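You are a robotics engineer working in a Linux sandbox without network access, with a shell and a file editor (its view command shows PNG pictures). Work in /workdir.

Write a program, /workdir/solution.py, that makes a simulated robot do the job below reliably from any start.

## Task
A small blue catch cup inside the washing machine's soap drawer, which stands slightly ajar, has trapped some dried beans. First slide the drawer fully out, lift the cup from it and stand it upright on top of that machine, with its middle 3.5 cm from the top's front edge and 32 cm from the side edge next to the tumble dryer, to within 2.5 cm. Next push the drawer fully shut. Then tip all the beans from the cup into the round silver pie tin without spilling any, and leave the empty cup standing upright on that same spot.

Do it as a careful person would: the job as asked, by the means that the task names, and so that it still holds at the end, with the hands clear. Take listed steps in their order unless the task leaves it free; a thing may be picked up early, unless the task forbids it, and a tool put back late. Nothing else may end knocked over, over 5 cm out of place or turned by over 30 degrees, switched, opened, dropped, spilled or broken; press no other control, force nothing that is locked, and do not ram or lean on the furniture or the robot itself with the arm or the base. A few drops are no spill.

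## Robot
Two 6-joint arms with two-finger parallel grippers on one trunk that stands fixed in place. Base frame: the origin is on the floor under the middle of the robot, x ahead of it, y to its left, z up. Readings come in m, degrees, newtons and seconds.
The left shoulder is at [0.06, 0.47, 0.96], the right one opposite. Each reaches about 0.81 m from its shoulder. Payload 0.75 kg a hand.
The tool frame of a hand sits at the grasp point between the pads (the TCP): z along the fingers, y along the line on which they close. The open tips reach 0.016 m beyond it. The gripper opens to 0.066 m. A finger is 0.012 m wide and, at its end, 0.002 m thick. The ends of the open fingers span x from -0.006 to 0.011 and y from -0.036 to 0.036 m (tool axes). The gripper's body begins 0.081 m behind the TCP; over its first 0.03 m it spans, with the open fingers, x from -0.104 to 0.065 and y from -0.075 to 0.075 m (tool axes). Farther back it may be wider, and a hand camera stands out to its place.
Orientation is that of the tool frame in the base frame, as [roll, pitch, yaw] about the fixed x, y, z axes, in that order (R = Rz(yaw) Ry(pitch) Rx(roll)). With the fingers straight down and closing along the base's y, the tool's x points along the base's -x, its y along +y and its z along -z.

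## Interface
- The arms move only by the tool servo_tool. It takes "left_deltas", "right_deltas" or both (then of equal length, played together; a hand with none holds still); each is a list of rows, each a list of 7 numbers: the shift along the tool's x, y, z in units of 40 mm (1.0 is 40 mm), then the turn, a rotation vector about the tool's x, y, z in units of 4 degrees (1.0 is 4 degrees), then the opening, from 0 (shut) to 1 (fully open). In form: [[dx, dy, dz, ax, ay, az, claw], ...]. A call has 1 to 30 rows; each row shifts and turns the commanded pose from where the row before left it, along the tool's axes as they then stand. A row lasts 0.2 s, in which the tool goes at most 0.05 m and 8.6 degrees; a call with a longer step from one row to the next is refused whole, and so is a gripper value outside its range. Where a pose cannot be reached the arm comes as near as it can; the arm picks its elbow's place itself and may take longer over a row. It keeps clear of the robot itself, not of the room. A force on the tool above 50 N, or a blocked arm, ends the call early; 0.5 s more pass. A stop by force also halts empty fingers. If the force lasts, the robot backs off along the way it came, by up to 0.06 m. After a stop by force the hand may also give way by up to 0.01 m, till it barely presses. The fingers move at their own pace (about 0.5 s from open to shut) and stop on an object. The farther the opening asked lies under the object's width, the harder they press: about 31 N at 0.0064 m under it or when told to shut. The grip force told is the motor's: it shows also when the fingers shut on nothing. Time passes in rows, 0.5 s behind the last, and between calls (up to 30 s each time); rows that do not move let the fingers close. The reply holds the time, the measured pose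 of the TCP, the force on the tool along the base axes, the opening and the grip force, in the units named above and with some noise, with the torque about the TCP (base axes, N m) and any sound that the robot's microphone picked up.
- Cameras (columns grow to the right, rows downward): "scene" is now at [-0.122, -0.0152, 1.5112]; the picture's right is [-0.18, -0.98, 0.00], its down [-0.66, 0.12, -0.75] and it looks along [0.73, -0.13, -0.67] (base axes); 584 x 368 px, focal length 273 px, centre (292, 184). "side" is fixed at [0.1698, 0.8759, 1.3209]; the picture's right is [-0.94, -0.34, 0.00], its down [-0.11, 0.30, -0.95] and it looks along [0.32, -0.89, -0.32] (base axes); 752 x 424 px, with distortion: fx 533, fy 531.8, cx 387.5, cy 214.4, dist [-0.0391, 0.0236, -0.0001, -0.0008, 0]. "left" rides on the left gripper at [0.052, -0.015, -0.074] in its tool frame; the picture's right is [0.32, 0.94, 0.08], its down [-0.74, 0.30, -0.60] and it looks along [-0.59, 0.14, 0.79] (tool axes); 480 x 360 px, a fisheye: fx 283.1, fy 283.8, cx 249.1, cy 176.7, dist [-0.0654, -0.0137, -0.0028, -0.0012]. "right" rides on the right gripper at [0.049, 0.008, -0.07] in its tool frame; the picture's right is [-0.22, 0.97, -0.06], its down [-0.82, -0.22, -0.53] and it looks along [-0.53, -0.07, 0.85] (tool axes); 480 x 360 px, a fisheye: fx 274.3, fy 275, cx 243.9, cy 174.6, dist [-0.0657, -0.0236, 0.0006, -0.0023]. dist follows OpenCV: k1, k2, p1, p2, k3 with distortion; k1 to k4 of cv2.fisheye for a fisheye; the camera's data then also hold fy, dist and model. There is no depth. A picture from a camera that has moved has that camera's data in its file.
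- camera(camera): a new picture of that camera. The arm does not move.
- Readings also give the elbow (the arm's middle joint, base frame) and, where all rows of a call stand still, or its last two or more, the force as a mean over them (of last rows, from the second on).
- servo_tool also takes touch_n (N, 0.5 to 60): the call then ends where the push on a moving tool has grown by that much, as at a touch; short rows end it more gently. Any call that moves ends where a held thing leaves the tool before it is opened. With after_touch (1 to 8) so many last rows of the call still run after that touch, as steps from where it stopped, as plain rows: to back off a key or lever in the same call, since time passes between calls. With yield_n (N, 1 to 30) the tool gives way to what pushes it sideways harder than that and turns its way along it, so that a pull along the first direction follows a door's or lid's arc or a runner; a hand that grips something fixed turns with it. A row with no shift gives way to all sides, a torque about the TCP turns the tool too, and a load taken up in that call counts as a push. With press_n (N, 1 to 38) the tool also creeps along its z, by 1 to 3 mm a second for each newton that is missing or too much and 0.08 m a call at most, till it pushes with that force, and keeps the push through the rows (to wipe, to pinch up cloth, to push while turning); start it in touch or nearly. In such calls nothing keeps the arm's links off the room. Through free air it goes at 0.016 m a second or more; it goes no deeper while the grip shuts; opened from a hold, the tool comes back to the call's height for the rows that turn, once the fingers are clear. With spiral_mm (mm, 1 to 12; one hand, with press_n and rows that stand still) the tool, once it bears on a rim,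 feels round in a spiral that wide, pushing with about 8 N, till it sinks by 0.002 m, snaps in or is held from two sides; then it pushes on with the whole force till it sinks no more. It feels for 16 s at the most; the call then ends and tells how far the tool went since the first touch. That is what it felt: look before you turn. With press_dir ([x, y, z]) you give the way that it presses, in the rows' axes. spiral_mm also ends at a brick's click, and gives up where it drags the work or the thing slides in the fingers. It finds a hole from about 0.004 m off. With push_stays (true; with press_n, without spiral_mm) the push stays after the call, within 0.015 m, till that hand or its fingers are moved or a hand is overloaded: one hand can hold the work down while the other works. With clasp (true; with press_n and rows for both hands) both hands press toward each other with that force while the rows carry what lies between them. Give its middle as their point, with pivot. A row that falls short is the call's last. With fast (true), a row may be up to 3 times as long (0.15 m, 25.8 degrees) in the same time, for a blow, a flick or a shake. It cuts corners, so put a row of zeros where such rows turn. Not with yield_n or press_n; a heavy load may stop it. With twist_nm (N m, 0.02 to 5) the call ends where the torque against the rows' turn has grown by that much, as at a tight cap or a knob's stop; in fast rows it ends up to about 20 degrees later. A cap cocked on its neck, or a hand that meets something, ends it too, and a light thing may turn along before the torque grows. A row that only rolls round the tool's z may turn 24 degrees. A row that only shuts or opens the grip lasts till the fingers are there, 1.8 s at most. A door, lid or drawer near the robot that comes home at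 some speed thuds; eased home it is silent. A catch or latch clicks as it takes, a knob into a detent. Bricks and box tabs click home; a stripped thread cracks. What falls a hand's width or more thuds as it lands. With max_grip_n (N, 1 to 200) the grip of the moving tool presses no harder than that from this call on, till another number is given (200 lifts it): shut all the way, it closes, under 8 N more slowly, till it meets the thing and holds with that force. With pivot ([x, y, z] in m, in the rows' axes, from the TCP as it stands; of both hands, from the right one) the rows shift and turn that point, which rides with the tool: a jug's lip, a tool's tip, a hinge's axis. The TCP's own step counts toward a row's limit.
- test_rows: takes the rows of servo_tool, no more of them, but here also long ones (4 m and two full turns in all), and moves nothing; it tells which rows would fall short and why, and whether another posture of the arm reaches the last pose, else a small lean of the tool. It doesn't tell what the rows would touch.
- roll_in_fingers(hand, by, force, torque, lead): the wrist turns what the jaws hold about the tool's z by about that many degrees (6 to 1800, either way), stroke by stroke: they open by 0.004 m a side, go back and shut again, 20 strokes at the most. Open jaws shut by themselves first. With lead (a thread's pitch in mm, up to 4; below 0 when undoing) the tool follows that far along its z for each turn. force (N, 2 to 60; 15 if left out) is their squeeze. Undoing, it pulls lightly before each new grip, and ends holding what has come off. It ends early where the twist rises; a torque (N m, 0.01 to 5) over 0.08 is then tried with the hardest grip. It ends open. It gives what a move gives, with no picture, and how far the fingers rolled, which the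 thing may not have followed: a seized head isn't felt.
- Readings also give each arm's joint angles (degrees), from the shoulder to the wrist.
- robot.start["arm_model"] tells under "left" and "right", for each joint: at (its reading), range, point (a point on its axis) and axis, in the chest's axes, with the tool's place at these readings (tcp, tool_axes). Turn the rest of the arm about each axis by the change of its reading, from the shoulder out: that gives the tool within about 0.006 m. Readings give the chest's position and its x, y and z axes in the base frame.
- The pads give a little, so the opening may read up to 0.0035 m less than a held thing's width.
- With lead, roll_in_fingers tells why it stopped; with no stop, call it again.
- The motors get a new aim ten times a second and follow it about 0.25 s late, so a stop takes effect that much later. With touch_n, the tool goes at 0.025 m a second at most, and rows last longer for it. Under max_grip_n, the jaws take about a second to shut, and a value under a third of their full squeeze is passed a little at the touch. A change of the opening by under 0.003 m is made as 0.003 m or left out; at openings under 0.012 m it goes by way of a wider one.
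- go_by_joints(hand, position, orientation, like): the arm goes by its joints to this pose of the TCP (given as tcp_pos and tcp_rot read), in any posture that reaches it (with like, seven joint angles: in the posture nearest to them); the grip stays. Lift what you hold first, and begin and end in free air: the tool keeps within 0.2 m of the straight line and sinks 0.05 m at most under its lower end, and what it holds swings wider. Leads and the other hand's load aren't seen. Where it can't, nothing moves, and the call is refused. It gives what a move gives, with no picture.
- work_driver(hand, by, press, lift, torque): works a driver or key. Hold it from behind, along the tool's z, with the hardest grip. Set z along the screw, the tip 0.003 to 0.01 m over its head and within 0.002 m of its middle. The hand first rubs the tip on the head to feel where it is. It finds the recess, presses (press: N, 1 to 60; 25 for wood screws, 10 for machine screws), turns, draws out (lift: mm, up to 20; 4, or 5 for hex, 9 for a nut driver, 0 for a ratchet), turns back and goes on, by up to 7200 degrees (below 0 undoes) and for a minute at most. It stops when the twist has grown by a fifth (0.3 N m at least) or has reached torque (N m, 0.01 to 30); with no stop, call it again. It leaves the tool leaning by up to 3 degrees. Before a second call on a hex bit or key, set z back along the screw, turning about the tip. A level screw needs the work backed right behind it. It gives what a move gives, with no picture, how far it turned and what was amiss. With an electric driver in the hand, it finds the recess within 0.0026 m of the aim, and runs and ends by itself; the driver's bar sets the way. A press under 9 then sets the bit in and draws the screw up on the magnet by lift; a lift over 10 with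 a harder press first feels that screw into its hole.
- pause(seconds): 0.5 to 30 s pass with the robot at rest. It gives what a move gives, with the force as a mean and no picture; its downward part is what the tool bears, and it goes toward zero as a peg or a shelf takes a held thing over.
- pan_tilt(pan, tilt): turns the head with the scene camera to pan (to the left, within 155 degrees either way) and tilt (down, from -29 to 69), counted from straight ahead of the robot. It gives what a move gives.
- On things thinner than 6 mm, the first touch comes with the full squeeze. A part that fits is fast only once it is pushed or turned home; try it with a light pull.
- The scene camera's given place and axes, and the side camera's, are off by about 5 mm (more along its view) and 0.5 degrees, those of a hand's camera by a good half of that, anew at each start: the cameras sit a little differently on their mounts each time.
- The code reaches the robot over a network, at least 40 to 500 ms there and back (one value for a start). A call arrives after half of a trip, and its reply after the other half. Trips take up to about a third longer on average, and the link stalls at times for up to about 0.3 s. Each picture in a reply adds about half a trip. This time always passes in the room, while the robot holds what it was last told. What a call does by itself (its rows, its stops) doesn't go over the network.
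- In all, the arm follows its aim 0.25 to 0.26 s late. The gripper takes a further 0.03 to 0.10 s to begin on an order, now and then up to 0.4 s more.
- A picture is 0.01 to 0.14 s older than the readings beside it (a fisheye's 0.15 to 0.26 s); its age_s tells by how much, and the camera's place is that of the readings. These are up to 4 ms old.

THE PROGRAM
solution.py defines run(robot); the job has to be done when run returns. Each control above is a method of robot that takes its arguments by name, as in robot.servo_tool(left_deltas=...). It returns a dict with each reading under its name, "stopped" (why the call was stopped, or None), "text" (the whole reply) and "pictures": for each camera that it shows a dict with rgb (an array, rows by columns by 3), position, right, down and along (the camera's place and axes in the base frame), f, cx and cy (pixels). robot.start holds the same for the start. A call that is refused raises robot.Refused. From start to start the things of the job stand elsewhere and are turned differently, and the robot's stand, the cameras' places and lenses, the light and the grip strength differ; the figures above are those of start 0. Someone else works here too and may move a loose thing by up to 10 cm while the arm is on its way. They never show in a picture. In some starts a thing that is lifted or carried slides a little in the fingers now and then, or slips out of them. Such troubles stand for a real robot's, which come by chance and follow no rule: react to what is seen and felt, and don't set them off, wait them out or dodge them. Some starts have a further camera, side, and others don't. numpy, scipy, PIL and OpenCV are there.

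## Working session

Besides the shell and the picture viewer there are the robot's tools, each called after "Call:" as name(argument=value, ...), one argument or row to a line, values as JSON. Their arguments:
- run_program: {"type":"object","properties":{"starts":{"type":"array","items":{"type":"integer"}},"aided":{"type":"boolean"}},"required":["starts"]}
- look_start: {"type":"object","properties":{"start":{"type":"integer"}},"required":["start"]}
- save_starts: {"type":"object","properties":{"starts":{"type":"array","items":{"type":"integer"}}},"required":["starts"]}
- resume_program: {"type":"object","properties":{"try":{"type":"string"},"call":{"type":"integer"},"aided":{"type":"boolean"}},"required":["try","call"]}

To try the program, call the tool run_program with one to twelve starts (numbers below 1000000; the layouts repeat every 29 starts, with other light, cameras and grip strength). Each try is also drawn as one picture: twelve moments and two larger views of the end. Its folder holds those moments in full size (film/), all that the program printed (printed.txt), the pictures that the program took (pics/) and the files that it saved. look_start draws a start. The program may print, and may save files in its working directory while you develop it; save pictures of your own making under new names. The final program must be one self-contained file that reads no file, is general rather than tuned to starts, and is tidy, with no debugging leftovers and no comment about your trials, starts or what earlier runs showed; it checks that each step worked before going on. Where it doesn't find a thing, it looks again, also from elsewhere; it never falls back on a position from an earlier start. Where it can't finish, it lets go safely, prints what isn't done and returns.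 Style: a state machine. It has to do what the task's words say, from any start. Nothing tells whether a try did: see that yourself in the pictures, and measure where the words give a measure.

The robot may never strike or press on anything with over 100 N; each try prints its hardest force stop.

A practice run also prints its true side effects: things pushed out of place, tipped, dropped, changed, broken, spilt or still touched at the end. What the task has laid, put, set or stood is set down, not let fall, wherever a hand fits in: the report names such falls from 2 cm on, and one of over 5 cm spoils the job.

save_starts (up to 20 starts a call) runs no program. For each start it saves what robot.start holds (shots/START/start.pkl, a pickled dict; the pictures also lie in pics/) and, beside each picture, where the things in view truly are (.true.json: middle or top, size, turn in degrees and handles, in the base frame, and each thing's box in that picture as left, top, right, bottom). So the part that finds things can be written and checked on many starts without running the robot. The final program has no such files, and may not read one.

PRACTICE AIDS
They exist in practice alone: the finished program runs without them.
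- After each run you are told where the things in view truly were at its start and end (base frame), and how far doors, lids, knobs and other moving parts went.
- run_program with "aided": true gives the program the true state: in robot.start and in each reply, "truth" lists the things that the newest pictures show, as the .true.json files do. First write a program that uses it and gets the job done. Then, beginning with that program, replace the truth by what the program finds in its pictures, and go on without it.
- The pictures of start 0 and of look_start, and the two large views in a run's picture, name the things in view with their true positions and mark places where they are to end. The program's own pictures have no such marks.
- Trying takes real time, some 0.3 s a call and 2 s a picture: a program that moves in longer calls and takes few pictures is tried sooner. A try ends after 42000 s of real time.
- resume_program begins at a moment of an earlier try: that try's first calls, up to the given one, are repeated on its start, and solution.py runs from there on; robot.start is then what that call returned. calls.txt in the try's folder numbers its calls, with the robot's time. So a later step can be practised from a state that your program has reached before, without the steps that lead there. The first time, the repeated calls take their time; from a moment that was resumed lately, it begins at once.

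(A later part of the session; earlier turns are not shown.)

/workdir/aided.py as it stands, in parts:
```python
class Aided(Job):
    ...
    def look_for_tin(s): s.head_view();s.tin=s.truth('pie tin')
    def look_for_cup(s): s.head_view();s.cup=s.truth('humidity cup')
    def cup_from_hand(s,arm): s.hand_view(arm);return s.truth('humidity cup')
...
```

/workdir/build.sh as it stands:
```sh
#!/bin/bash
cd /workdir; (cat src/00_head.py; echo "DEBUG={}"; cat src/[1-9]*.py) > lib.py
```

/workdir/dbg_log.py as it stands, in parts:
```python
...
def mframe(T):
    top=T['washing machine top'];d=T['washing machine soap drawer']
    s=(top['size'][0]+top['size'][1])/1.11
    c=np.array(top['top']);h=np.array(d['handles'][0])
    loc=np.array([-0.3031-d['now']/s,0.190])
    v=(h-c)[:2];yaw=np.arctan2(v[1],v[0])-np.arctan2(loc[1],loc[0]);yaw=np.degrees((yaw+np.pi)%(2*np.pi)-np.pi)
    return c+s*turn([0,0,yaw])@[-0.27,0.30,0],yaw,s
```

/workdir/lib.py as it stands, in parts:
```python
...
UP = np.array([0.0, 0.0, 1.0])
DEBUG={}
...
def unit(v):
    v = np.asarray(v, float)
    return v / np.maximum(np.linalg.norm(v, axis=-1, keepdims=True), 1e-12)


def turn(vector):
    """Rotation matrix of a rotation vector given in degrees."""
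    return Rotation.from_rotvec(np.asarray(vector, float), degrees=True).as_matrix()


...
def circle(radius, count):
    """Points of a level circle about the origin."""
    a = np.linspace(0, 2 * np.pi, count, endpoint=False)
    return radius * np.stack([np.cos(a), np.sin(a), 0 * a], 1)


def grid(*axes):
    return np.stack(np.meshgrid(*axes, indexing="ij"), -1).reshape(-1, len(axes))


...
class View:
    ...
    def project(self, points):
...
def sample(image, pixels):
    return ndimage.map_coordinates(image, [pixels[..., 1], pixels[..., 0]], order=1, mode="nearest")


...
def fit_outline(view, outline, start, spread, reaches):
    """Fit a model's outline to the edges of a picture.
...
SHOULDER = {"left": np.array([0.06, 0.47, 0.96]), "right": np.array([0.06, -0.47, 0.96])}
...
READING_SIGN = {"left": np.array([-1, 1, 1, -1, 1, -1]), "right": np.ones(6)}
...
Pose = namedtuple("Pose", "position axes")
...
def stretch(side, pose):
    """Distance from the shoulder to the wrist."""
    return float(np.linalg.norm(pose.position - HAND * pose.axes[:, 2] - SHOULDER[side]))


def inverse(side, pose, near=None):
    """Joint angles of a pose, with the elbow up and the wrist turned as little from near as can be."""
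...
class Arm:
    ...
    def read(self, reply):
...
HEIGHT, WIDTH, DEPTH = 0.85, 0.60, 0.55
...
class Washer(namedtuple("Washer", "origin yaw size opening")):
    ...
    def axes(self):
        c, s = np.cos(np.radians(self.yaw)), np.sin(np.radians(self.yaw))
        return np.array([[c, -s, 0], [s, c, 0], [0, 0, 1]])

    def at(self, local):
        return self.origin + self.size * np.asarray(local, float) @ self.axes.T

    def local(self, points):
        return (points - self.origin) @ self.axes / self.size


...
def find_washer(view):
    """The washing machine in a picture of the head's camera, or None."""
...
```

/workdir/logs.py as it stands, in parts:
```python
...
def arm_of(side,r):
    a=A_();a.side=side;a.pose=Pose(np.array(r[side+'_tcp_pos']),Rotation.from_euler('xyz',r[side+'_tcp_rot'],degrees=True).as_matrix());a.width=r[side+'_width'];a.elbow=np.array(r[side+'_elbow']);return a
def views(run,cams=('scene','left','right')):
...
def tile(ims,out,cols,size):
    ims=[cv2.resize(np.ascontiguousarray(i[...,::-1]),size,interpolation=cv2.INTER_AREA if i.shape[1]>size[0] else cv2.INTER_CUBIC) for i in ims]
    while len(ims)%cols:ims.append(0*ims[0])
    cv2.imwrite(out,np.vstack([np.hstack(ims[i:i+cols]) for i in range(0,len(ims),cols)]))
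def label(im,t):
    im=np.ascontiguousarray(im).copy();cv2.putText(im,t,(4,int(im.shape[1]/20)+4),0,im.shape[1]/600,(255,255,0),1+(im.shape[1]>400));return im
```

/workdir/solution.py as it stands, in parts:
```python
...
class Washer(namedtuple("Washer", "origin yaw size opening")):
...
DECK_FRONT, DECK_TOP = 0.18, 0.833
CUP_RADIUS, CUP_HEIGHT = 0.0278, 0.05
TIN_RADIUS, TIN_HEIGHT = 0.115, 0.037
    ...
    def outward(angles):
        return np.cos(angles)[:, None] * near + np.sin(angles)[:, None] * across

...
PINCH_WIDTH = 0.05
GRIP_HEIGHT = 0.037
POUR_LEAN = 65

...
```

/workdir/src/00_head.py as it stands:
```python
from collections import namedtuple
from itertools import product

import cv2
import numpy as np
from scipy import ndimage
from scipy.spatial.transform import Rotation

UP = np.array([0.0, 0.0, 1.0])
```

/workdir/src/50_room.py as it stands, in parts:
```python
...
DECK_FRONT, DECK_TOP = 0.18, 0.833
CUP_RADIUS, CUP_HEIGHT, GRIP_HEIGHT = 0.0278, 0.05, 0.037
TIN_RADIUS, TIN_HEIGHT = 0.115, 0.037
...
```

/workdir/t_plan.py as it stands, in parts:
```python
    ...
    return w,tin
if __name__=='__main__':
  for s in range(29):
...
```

View /workdir/v/a.png

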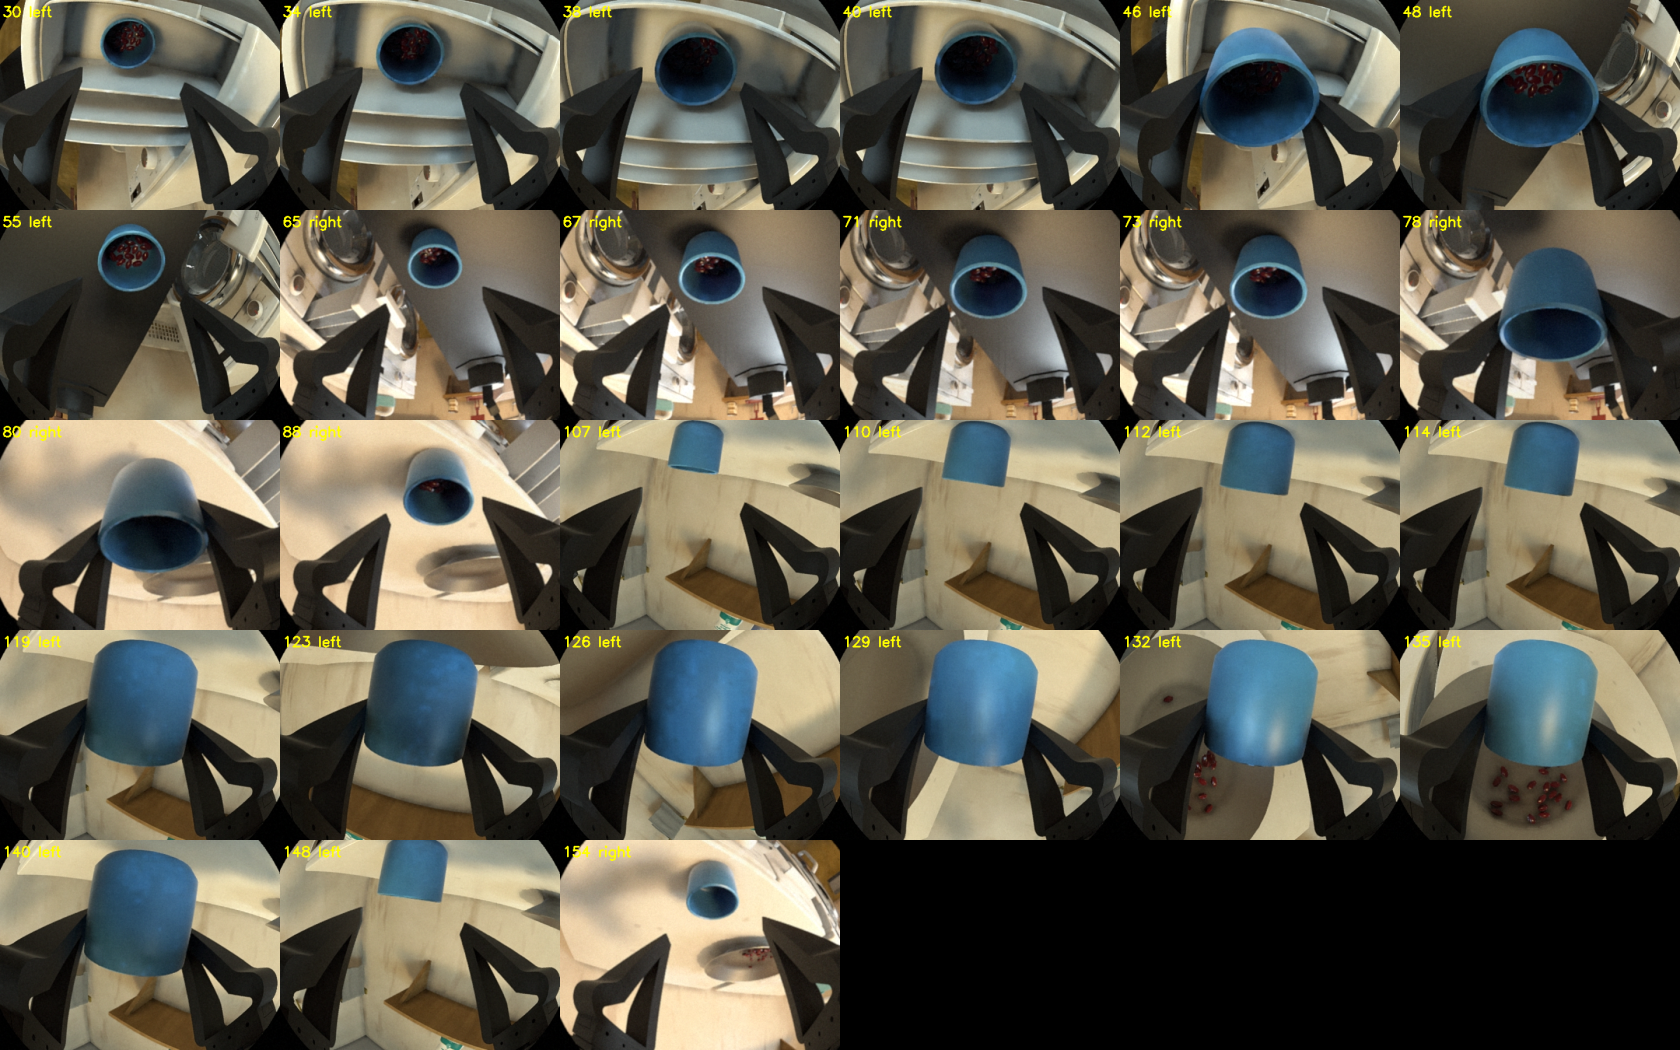

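```bash
cd /workdir
cat > src/60_finders.py <<'E'
# ---------------------------------------------------------------- the cup and the tin

def arc(first, last, count):
    """Level unit vectors from one bearing to another."""
    a = np.radians(np.linspace(first, last, count))
    return np.stack([np.cos(a), np.sin(a), 0 * a], 1)


def toward_eye(view, places):
    """For each place, as rows: the level direction to the camera, the one across it, and up."""
    near = unit((view.position - places) * [1, 1, 0])
    return np.stack([near, np.cross(UP, near), UP + 0 * near], -2)


def cup_edges(view, foot, size):
    """The edges that an upright cup shows, in the axes of toward_eye: map, faint, points, way outward."""
    radius, top = size * CUP_RADIUS, size * CUP_HEIGHT * UP
    sight = view.position - foot - top
    graze = np.degrees(np.arccos(min(radius / np.linalg.norm(sight[:2]), 0.9)))
    near, far = arc(-graze, graze, 16), arc(graze, 360 - graze, 24)
    skyline = far if sight[2] > 0 else near
    edges = [(view.blue, 0.1, radius * skyline + top, skyline * (sight[2] > 0) + UP * (unit(sight)[2] < 0.5))]
    if unit(sight)[2] > 0.5 and view.bend is not None:
        ring = circle(1, 36)
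        edges += [(view.blue, 0.1, radius * near + top, near), (view.light, 0.15, 0.88 * radius * ring + top, -ring)]
    if unit(sight)[2] < 0.85:
        rises = np.linspace(0.15, 0.9, 10)[:, None] * top
        edges += [(view.blue, 0.12, radius * out + rises, out) for out in (near[0], near[-1])]
        edges += [(view.blue, 0.12, 0.9 * radius * near[3:-3], near[3:-3] - UP)]
    return edges


def find_cup(view, places, size, doubt):
    """The cup near one of these places: the middle of its foot and its slant in degrees, or None.

    doubt is how far its height may be off that of the places.
    """
    wall = grid([0], [-1, 1], [0.3, 0.5, 0.7])
    inside = np.concatenate([circle(0.92, 14) + 0.96 * UP, circle(0.5, 4) + 0.9 * UP, wall * [1, 0.7, 1]])
    outside = np.concatenate([1.3 * arc(70, 290, 12) + 1.15 * UP, wall * [1, 1.4, 1], 1.2 * arc(-40, 40, 4) - 0.15 * UP])
    shape = size * np.array([CUP_RADIUS, CUP_RADIUS, CUP_HEIGHT])
    blue = np.clip(view.blue, 0.05, 0.35) * view.usable
    within, around = (sample(blue, view.project(places[:, None] + (points * shape) @ toward_eye(view, places))).mean(1)
                      for points in (inside, outside))
    best = np.argmax(within - around)
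    DEBUG.update(score=(within - around)[best])
    if within[best] - around[best] < 0.1:
        return None
    foot, frame = places[best], toward_eye(view, places[best])
    edges = cup_edges(view, foot, size)

    def outline(values):
        def placed(points):
            return values[:3] + GRIP_HEIGHT * UP + (points @ frame - GRIP_HEIGHT * UP) @ turn([*values[3:], 0]).T
        return [(image, faint, placed(points), placed(points + 0.002 * out)) for image, faint, points, out in edges]

    pixel = np.linalg.norm(view.position - foot) / view.focal[0]
    reaches = np.maximum(np.array([0.005, 0.003, 0.002, 0.0012]) / pixel, 2).round()
    fit = fit_outline(view, outline, [*foot, 0, 0], [0.01, 0.01, doubt, 300 * doubt, 300 * doubt], reaches)
    DEBUG.update(fit=fit, outline=outline(fit.values))
    return (fit.values[:3], fit.values[3:]) if fit.support[0] > 0.4 and fit.seen[0] > 0.4 else None


def find_tin(view, washer):
    """The middle of the tin's foot, or None. It shows as a grey disc on the white top."""
    places = washer.at(grid(np.arange(0, DEPTH - 0.05, 0.005), np.arange(-WIDTH + 0.03, 0.2, 0.005), [0]))
    ring = circle(washer.size * TIN_RADIUS, 40)
    rim = washer.size * TIN_HEIGHT * UP

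    def around(image, share):
        return sample(image, view.project(places[:, None] + share * ring + rim))

    seen = around(view.usable, 0.92) * around(view.usable, 1.08)
    step = around(view.light, 1.08) - around(view.light, 0.92)
    scores = np.sum(np.clip(np.maximum(step, -0.5 * step), 0, 0.2) * seen, 1) / np.maximum(seen.sum(1), 24)
    best = np.argmax(scores)
    DEBUG.update(score=scores[best], second=scores[np.linalg.norm(places - places[best], axis=1) > 0.04].max())
    if scores[best] < 0.1:
        return None

    def outline(shift):
        middle = places[best] + [*shift, 0] + rim
        return [(view.light, 0.1, middle + ring, middle + 1.02 * ring)]

    fit = fit_outline(view, outline, [0, 0], [0.01, 0.01], [3, 2])
    DEBUG.update(fit=fit, outline=outline(fit.values))
    return places[best] + [*fit.values, 0]


E
python - <<'E'
s=open('/workdir/src/70_job.py').read()
s=s.replace("GRIP_HEIGHT = 0.037\n","")
open('/workdir/src/70_job.py','w').write(s)
s=open('/workdir/src/50_room.py').read()
s=s.replace("CUP_RADIUS, CUP_HEIGHT = 0.0278, 0.05","CUP_RADIUS, CUP_HEIGHT, GRIP_HEIGHT = 0.0278, 0.05, 0.037")
open('/workdir/src/50_room.py','w').write(s)
E
./build.sh; cat > t_cup.py <<'E'
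from logs import *
import sys,time
np.set_printoptions(precision=1,suppress=True,linewidth=200)
def draw(v,k=1):
    im=cv2.resize(v.raw,None,fx=k,fy=k,interpolation=cv2.INTER_CUBIC)
    for part in DEBUG.get('outline',[]):
        for p in v.project(part[2]):cv2.circle(im,tuple(((p+.5)*k-.5).round().astype(int).tolist()),2,(255,255,0),-1)
    return im
if __name__=='__main__':
  ims=[]
  for run in sys.argv[1:]:
    for v in list(views(run,('left','right')))[2:]:
        c=foot(v,'humidity cup');k=v.T['pie tin']['size'][0]/.23
        if v.T['humidity cup']['tilt']>25:continue
        DEBUG.clear();a=np.arange(-.04,.041,.004)
        r=find_cup(v,c+grid(a,a,[-.008,0,.008]),k,.01)
        print(v.i,v.cam[0],'H' if v.arm.width<.062 else '-','%.2f'%DEBUG['score'],r and ((r[0]-c)*1000,r[1]).__repr__().replace('array',''),r and v.arm.pose.axes.T@(r[0]+GRIP_HEIGHT*UP-v.arm.pose.position)*1000,DEBUG['fit'].support if 'fit' in DEBUG else '',v.T['humidity cup']['tilt'])
        ims.append(label(draw(v),str(v.i)))
  tile(ims[:24],'v/a.png',6,(280,210))
E
python t_cup.py 011_start10
```

```text
32 r - 0.20 (([-1.4,  1.6,  0.8]), ([0.1, 1. ])) [  3.3   5.1 106.2] [1.  0.9 1. ] 0
36 r - 0.22 (([-2.2, -0.2,  1.4]), ([-0.1,  0.1])) [ 2.2  2.5 64.7] [0.8 0.9 1. ] 0
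38 r - 0.21 (([-2.2, -0.5,  0.9]), ([0.6, 0. ])) [ 0.8  1.4 38.5] [0.7 1.  1. ] 0
40 r - 0.22 (([-2.1, -0.4,  0.8]), ([1.1, 0.3])) [ 1.2  1.8 38.3] [0.7 1.  1. ] 0
47 r H 0.25 (([-0.8, 15.4, -6. ]), ([-3.6,  0.3])) [-20.3   2.   -4.3] [0.5 0.  0.2 0.  0.  0. ] 1
49 r H 0.28 (([ 6.3,  4.7, -1.4]), ([-1.2,  3.5])) [-14.4   0.9  -7.8] [1.  0.  0.1 0.  0.  0. ] 1
56 r - 0.23 (([-3.7,  1.1,  3.1]), ([-0.2,  1.2])) [-4.7  2.2 60.1] [1.  0.7 1. ] 0
74 r - 0.30 (([-2.2,  3. ,  2.2]), ([3.1, 1.6])) [-3.5  2.6 98.5] [1.  0.5 0.6 0.9] 0
78 r - 0.30 (([-3. ,  2.3,  1.9]), ([4. , 0.7])) [-0.9  4.2 62.9] [0.9 0.3 0.7 0.8] 0
80 r - 0.28 (([-2.5,  2.7,  1.8]), ([3.2, 2.6])) [-1.2  3.8 50.6] [1.  0.4 0.4 0.8] 0
82 r - 0.29 (([-3.3,  2.3,  1. ]), ([2.8, 2.8])) [ 0.   3.2 48.5] [1.  0.3 0.4 0.8] 0
87 r H 0.23 None None [0. 0. 0. 1.] 3
91 r H 0.24 None None [0. 0. 0. 0.] 3
108 r H 0.20 (([-4.5,  1.8,  2. ]), ([4.4, 1.7])) [-1.6  1.9 -5.1] [1.  0.2 0.  0.8] 2
117 r - 0.30 (([-3.7,  3.7,  2.4]), ([2.9, 1.7])) [12.7  9.3 59.8] [1.  0.4 0.3 0.9] 0
123 r - 0.29 (([-2.8,  2.3,  1.1]), ([0.6, 0.3])) [ 0.7  3.8 95.1] [1.  0.2 0.6 0.3 0.2 0. ] 0
```

View /workdir/v/a.png

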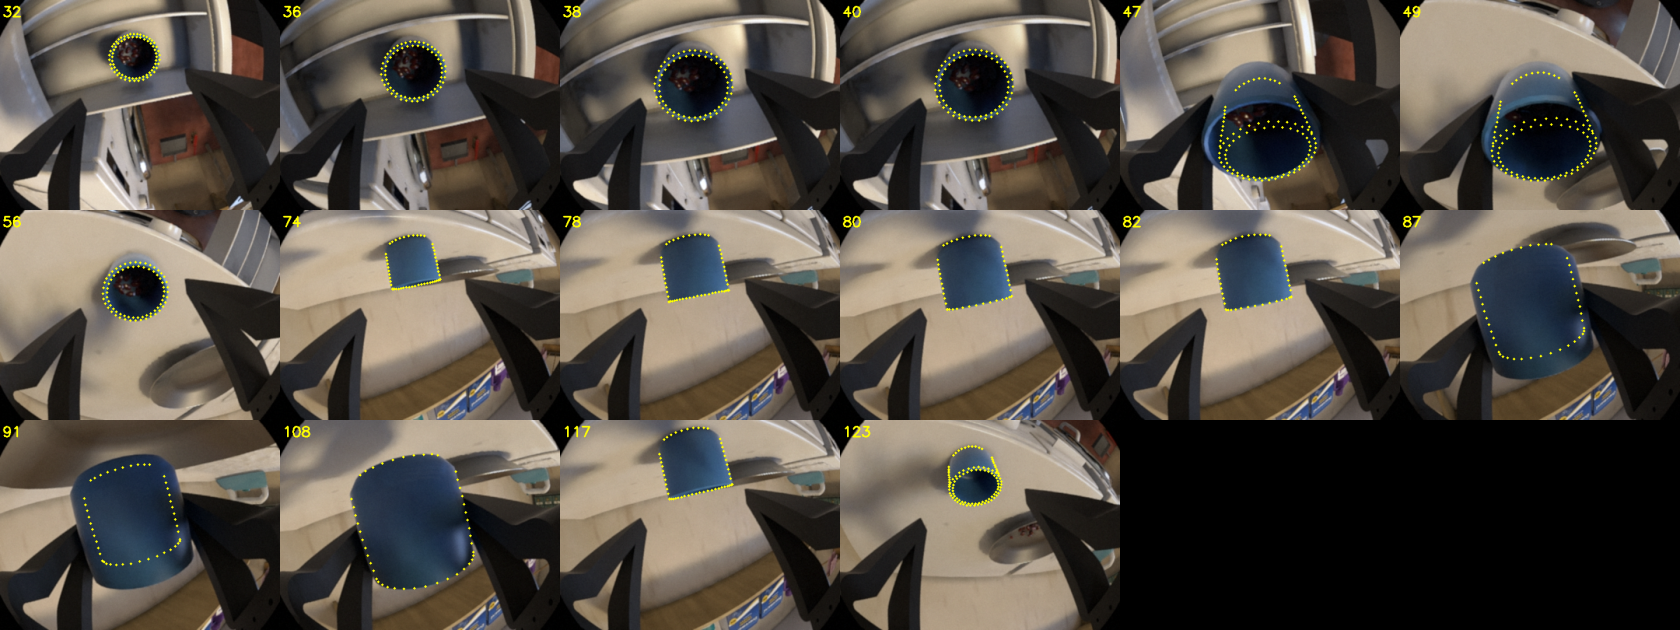

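```bash
cd /workdir && cat > t_hold.py <<'E'
from logs import *
import sys
np.set_printoptions(precision=0,suppress=True,linewidth=200)
for run in sys.argv[1:]:
  L=pickle.load(open(f'runs/{run}/log.pkl','rb'));last=None;out=[];prev=None
  for i,(n,kw,r) in enumerate(L):
    if 'left_tcp_pos' in r:last=r
    T={t['name']:t for t in r.get('truth') or []}
    if 'humidity cup' in T:
      c=np.array(T['humidity cup']['centre'])
      for s in SHOULDER:
        a=arm_of(s,last);d=a.pose.axes.T@(c-a.pose.position)*1000
        if np.linalg.norm(d)<40 and .04<a.width<.062:
            if prev is None or np.linalg.norm(d-prev)>2 or 'press_n' in kw: out.append(f"{i+1}{s[0]}{'P' if 'press_n' in kw else ''} {d} z{c[2]:.3f} t{T['humidity cup']['tilt']} w{a.width*1000:.0f}");prev=d
  print(run,'; '.join(out))
E
python t_hold.py 011_start1 011_start10
cat > t_tin.py <<'E'
from logs import *
from t_cup import draw
import sys,geo,time
ims=[]
for run in sys.argv[1:]:
    w=None;out=[]
    for v in views(run,('scene',)):
        if w is None:w=find_washer(v);o,R,k=geo.mframe(v.T)
        DEBUG.clear();t=find_tin(v,w);tt=R.T@(foot(v,'pie tin')-o)/k
        out.append(f"{v.i}:{DEBUG['score']:.2f}/{DEBUG['second']:.2f}"+('' if t is None else '(%.0f,%.0f)'%tuple((w.local(t)-tt)[:2]*1000)))
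        c=(v.project(foot(v,'pie tin'))*3).astype(int);ims.append(label(draw(v,3)[max(c[1]-120,0):c[1]+90,max(c[0]-140,0):c[0]+140],str(v.i)))
    print(run,' '.join(out))
tile(ims[:32],'v/a.png',8,(200,150))
E
python t_tin.py 011_start1 011_start10
```

```text
011_start1 44l [ 0. -1. 10.] z0.779 t0 w55; 47l [-2. -7.  9.] z0.879 t0 w54; 51lP [-2. -7.  9.] z0.858 t1 w54; 52lP [-2. -7.  9.] z0.858 t1 w54; 76r [1. 5. 9.] z0.859 t0 w53; 77r [1. 3. 9.] z0.950 t1 w53; 79r [4. 4. 8.] z0.926 t3 w53; 85rP [4. 5. 8.] z0.890 t1 w53; 117l [ 8. -5.  5.] z0.890 t0 w55; 120l [10. -3.  3.] z0.947 t0 w55; 125l [9. 1. 4.] z0.942 t45 w55; 128l [12.  5.  3.] z0.956 t82 w55; 131l [16.  8.  4.] z0.965 t114 w55; 134l [20.  8.  4.] z0.961 t132 w55; 137l [10.  3.  4.] z0.947 t50 w55; 138l [11. -3.  4.] z0.947 t4 w55; 139l [ 9. -3.  5.] z0.914 t1 w55; 145lP [ 8. -4.  4.] z0.892 t4 w55
011_start10 45r [-6.  0.  2.] z0.745 t1 w50; 48r [-7.  0.  3.] z0.884 t1 w50; 52rP [-8.  0.  2.] z0.851 t0 w50; 53rP [-8. -0.  1.] z0.851 t0 w49; 85r [ 9. -3.  4.] z0.852 t3 w51; 93r [10. -1.  3.] z0.903 t45 w51; 96r [8. 1. 4.] z0.910 t84 w51; 102r [5. 2. 3.] z0.910 t128 w51; 105r [ 9. -0.  4.] z0.908 t52 w51; 106r [ 8. -2.  4.] z0.912 t1 w51; 113rP [ 7. -2.  2.] z0.852 t2 w50; 114rP [ 6. -2.  0.] z0.852 t2 w50
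011_start1 4:0.15/0.11(4,-1) 5:0.15/0.11(4,-1) 23:0.15/0.11(4,-0) 24:0.15/0.11(3,-1) 58:0.15/0.11(4,-0) 59:0.15/0.11(4,-1) 91:0.15/0.11(4,-1) 100:0.15/0.10(4,-0) 101:0.15/0.10(4,-1) 121:0.17/0.14(-8,-8) 124:0.17/0.14(-7,-3) 127:0.17/0.14(-8,-12) 130:0.17/0.14(-9,-10) 133:0.16/0.13(-2,-10) 136:0.17/0.11(-6,-4) 151:0.15/0.11(0,-2) 156:0.15/0.11(-0,-2)
011_start10 4:0.19/0.12(15,8) 5:0.19/0.12(14,8) 25:0.19/0.12(14,8) 26:0.19/0.12(14,8) 59:0.19/0.12(14,8) 68:0.19/0.12(14,8) 69:0.19/0.12(13,8) 89:0.18/0.14(10,8) 92:0.18/0.14(7,8) 95:0.17/0.14(4,8) 98:0.16/0.14(2,7) 101:0.15/0.14(3,9) 104:0.17/0.14(3,9) 120:0.19/0.13(11,8) 125:0.19/0.13(10,8)
```

View /workdir/v/a.png

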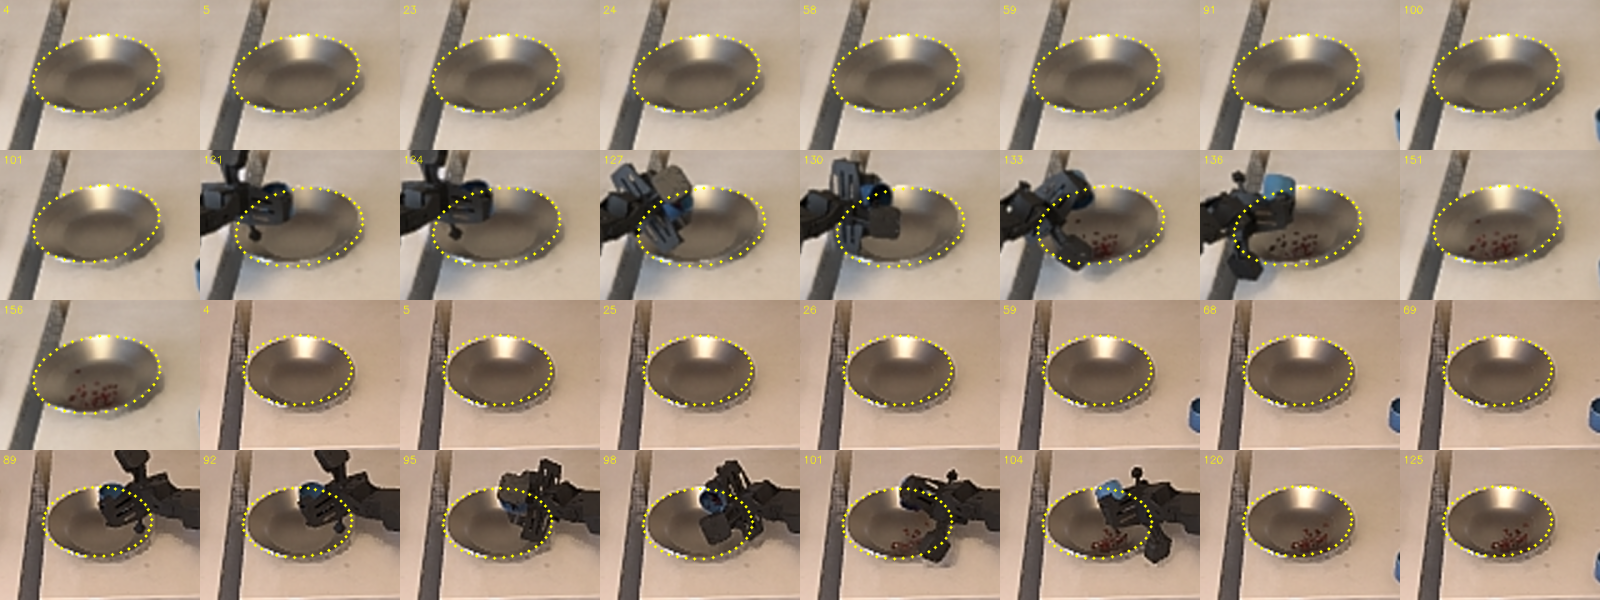

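```bash
cd /workdir
cat > t_lag.py <<'E'
from logs import *
import sys
np.set_printoptions(precision=1,suppress=True,linewidth=200,floatmode='fixed',sign=' ')
def lags(run):
  L=pickle.load(open(f'runs/{run}/log.pkl','rb'));aim={};q={}
  for i,(n,kw,r) in enumerate(L):
    if n=='go_by_joints':
        s=kw['hand'];aim[s]=Pose(np.array(kw['position']),Rotation.from_euler('xyz',kw['orientation'],degrees=True).as_matrix())
    elif n=='servo_tool':
        s='left' if 'left_deltas' in kw else 'right'
        if 'press_n' in kw or r['stopped']:aim[s]=None
        if aim.get(s) is None:continue
        for row in kw[s+'_deltas']:
            a=aim[s];aim[s]=Pose(a.position+a.axes@row[:3]*.04,a.axes@turn(np.array(row[3:6])*4))
    else:continue
    a=arm_of(s,r);j=inverse(s,a.pose,np.delete(r[s+'_joint angles'],2)*READING_SIGN[s])
    yield i+1,s,n,j,j-q.get(s,j),inverse(s,aim[s],j)-j,a.pose
    q[s]=j
if __name__=='__main__':
  for i,s,n,j,d,l,p in lags(sys.argv[1]):
    if int(sys.argv[2])<=i<=int(sys.argv[3]):print(i,s[0],n[0],'moved',d,'lag',l,p.position*1000)
E
python t_lag.py 011_start10 27 50
```

```text
27 r s moved [-0.2 -0.0  0.1 -0.0  0.0 -0.1] lag [-0.1 -0.9 -0.1  0.1  0.5 -0.2] [ 284.7 -469.9 1155.7]
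28 r g moved [ 56.9  59.6 -46.8   0.0 -12.0 -27.3] lag [ 0.2 -0.3 -1.0  0.1 -0.1 -0.2] [345.1 -31.2 992.0]
29 r s moved [  0.3  12.6   2.6   0.0 -16.7  -0.3] lag [ 0.1  0.5 -2.0  0.1  0.2 -0.0] [ 365.3    4.9  858.2]
30 r s moved [-0.0  0.8 -1.0  0.0 -0.1  0.2] lag [-0.2  0.4 -2.3  0.2  0.8  0.2] [ 367.0    7.4  854.9]
31 r s moved [-0.2  0.0 -1.8  0.1  1.3  0.0] lag [-0.0 -1.3 -0.7  0.1  0.2  0.0] [ 370.3    9.0  864.1]
33 r s moved [-0.0  2.3  4.9 -0.1 -5.4 -0.1] lag [ 0.2  0.0 -0.6 -0.1  0.1  0.0] [ 366.3    1.7  815.8]
34 r s moved [ 0.3 -0.1 -0.0 -0.3 -0.3  0.3] lag [ 0.0 -2.8 -1.3  0.1  0.3 -0.2] [ 365.6    3.6  816.4]
35 r s moved [ 0.0 -0.2 -0.9  0.1  0.2 -0.0] lag [-0.2 -2.8 -0.9  0.3  0.2 -0.3] [ 367.2    7.6  823.1]
37 r s moved [-0.1  2.1  1.3  0.2 -2.9 -0.1] lag [-0.2 -0.2 -0.3  0.2 -0.2 -0.4] [ 366.4    6.3  796.3]
39 r s moved [ 0.0 -0.0  0.1 -0.1 -0.2 -0.4] lag [-0.3 -3.0 -0.1 -0.2 -0.2 -0.1] [ 366.8    6.6  796.1]
41 r s moved [-0.0  0.3  0.5 -0.3 -0.8  0.4] lag [-0.2 -0.3 -0.3  0.2  0.2  0.1] [ 367.8    5.4  791.1]
42 r s moved [-0.0  0.0 -1.0  0.5  0.8 -0.1] lag [-0.2 -2.2 -0.2  0.1 -0.3 -0.0] [ 367.7    7.6  795.5]
43 r s moved [-0.0  0.0 -0.1 -0.3  0.1  0.1] lag [-0.1 -3.1  0.5 -0.1 -0.5  0.0] [ 368.6    6.8  795.6]
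44 r s moved [-0.0  3.3  1.9 -0.1 -4.6  0.0] lag [ 0.0 -0.3 -0.0  0.1 -0.3 -0.0] [ 366.6    2.9  753.8]
45 r s moved [-0.0  0.3  1.0  0.1 -1.0 -0.0] lag [ 0.0 -0.6 -1.0  0.1  0.6  0.0] [ 364.9    0.5  746.6]
46 r s moved [  1.6 -13.8  -7.9  -0.1  21.9   1.6] lag [ 0.3 -3.0 -0.7  0.2 -0.0  0.3] [347.2  -0.1 922.1]
48 r s moved [-32.6 -16.7  36.5   0.2 -21.0  25.8] lag [ 0.2 -0.2 -0.2  0.1 -0.0  0.2] [ 486.8 -261.4  886.8]
50 r s moved [ 0.3  1.0  0.0 -0.0 -0.2 -0.4] lag [ 0.4 -0.5  0.2  0.1 -0.8 -0.2] [ 485.1 -259.5  878.4]
```

```bash
cd /workdir
python - <<'E'
from t_lag import *
for run in('011_start1','011_start10'):
  R=list(lags(run))
  for side in SHOULDER:
    X=[(j,d,l,stretch(side,p)) for i,s,n,j,d,l,p in R if s==side and n[0]=='s']
    D=np.array([x[1] for x in X]);Lg=np.array([x[2] for x in X]);S=np.array([x[3] for x in X])
    print(run,side,' | '.join('j%d +%.2f(%.2f) -%.2f(%.2f) st[%.1f,%.1f]'%(k,Lg[D[:,k]>1,k].mean(),Lg[D[:,k]>1,k].std(),Lg[D[:,k]<-1,k].mean(),Lg[D[:,k]<-1,k].std(),Lg[:,k].min(),Lg[:,k].max()) for k in(0,1,2,4)))
    if side=='left' and run=='011_start1':
      for k in(1,2):print(k,' '.join('%.2f:%+.0f>%.1f'%(s,d,l) for s,d,l in sorted(zip(S,D[:,k],Lg[:,k])) if abs(d)>1))
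E
```

```text
011_start1 left j0 +0.21(0.12) --0.24(0.27) st[-0.7,0.4] | j1 +-0.14(0.16) --2.10(0.70) st[-3.0,0.2] | j2 +-0.11(0.39) --0.75(0.36) st[-1.2,0.4] | j4 +0.12(0.24) --0.31(0.32) st[-0.8,0.5]
1 0.29:+22>0.2 0.35:-13>-1.3 0.38:+18>-0.1 0.41:+7>-0.0 0.41:+1>-0.1 0.42:+4>-0.2 0.42:+7>-0.1 0.43:+9>-0.2 0.43:+4>-0.1 0.44:+3>0.0 0.44:-15>-2.1 0.44:+3>0.1 0.45:+6>-0.2 0.46:+7>-0.2 0.47:+3>-0.2 0.49:+1>-0.5 0.49:+12>-0.3 0.52:+9>-0.3 0.52:-5>-3.0 0.52:+5>-0.3
2 0.29:+23>0.1 0.35:+18>0.0 0.38:-20>-1.0 0.41:+2>-0.1 0.42:+13>0.1 0.43:+6>0.2 0.43:+1>-0.0 0.44:+1>-0.4 0.44:-2>-1.0 0.44:+3>-0.2 0.45:+18>0.3 0.46:-8>-0.8 0.47:-4>-0.7 0.49:-15>-0.1 0.52:-14>-1.1 0.52:+1>-1.2 0.52:-1>-0.7 0.52:-2>-1.1 0.52:-1>-0.2
011_start1 right j0 +nan(nan) --0.06(0.00) st[-0.2,0.3] | j1 +-0.39(0.42) --2.21(0.00) st[-2.4,0.0] | j2 +-0.06(0.21) --0.23(0.69) st[-0.9,0.5] | j4 +-0.36(0.52) --0.21(0.21) st[-0.9,0.2]
011_start10 left j0 +0.72(0.00) --0.67(0.00) st[-0.7,0.7] | j1 +-0.33(0.07) --2.29(0.00) st[-2.3,-0.1] | j2 +0.09(0.50) --0.72(0.03) st[-1.5,0.7] | j4 +-0.58(0.00) --0.26(0.15) st[-0.6,0.4]
011_start10 right j0 +0.20(0.11) -0.02(0.16) st[-0.3,0.4] | j1 +-0.17(0.37) --1.65(1.26) st[-3.1,0.5] | j2 +-0.22(0.65) --0.63(0.16) st[-2.3,0.9] | j4 +-0.14(0.27) --0.33(0.38) st[-1.0,0.8]<stdin>:7: RuntimeWarning: Mean of empty slice.
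numpy/_core/_methods.py:144: RuntimeWarning: invalid value encountered in scalar divide
  ret = ret.dtype.type(ret / rcount)
numpy/_core/_methods.py:222: RuntimeWarning: Degrees of freedom <= 0 for slice
  ret = _var(a, axis=axis, dtype=dtype, out=out, ddof=ddof,
numpy/_core/_methods.py:180: RuntimeWarning: invalid value encountered in divide
  arrmean = um.true_divide(arrmean, div, out=arrmean,
numpy/_core/_methods.py:214: RuntimeWarning: invalid value encountered in scalar divide
  ret = ret.dtype.type(ret / rcount)
```

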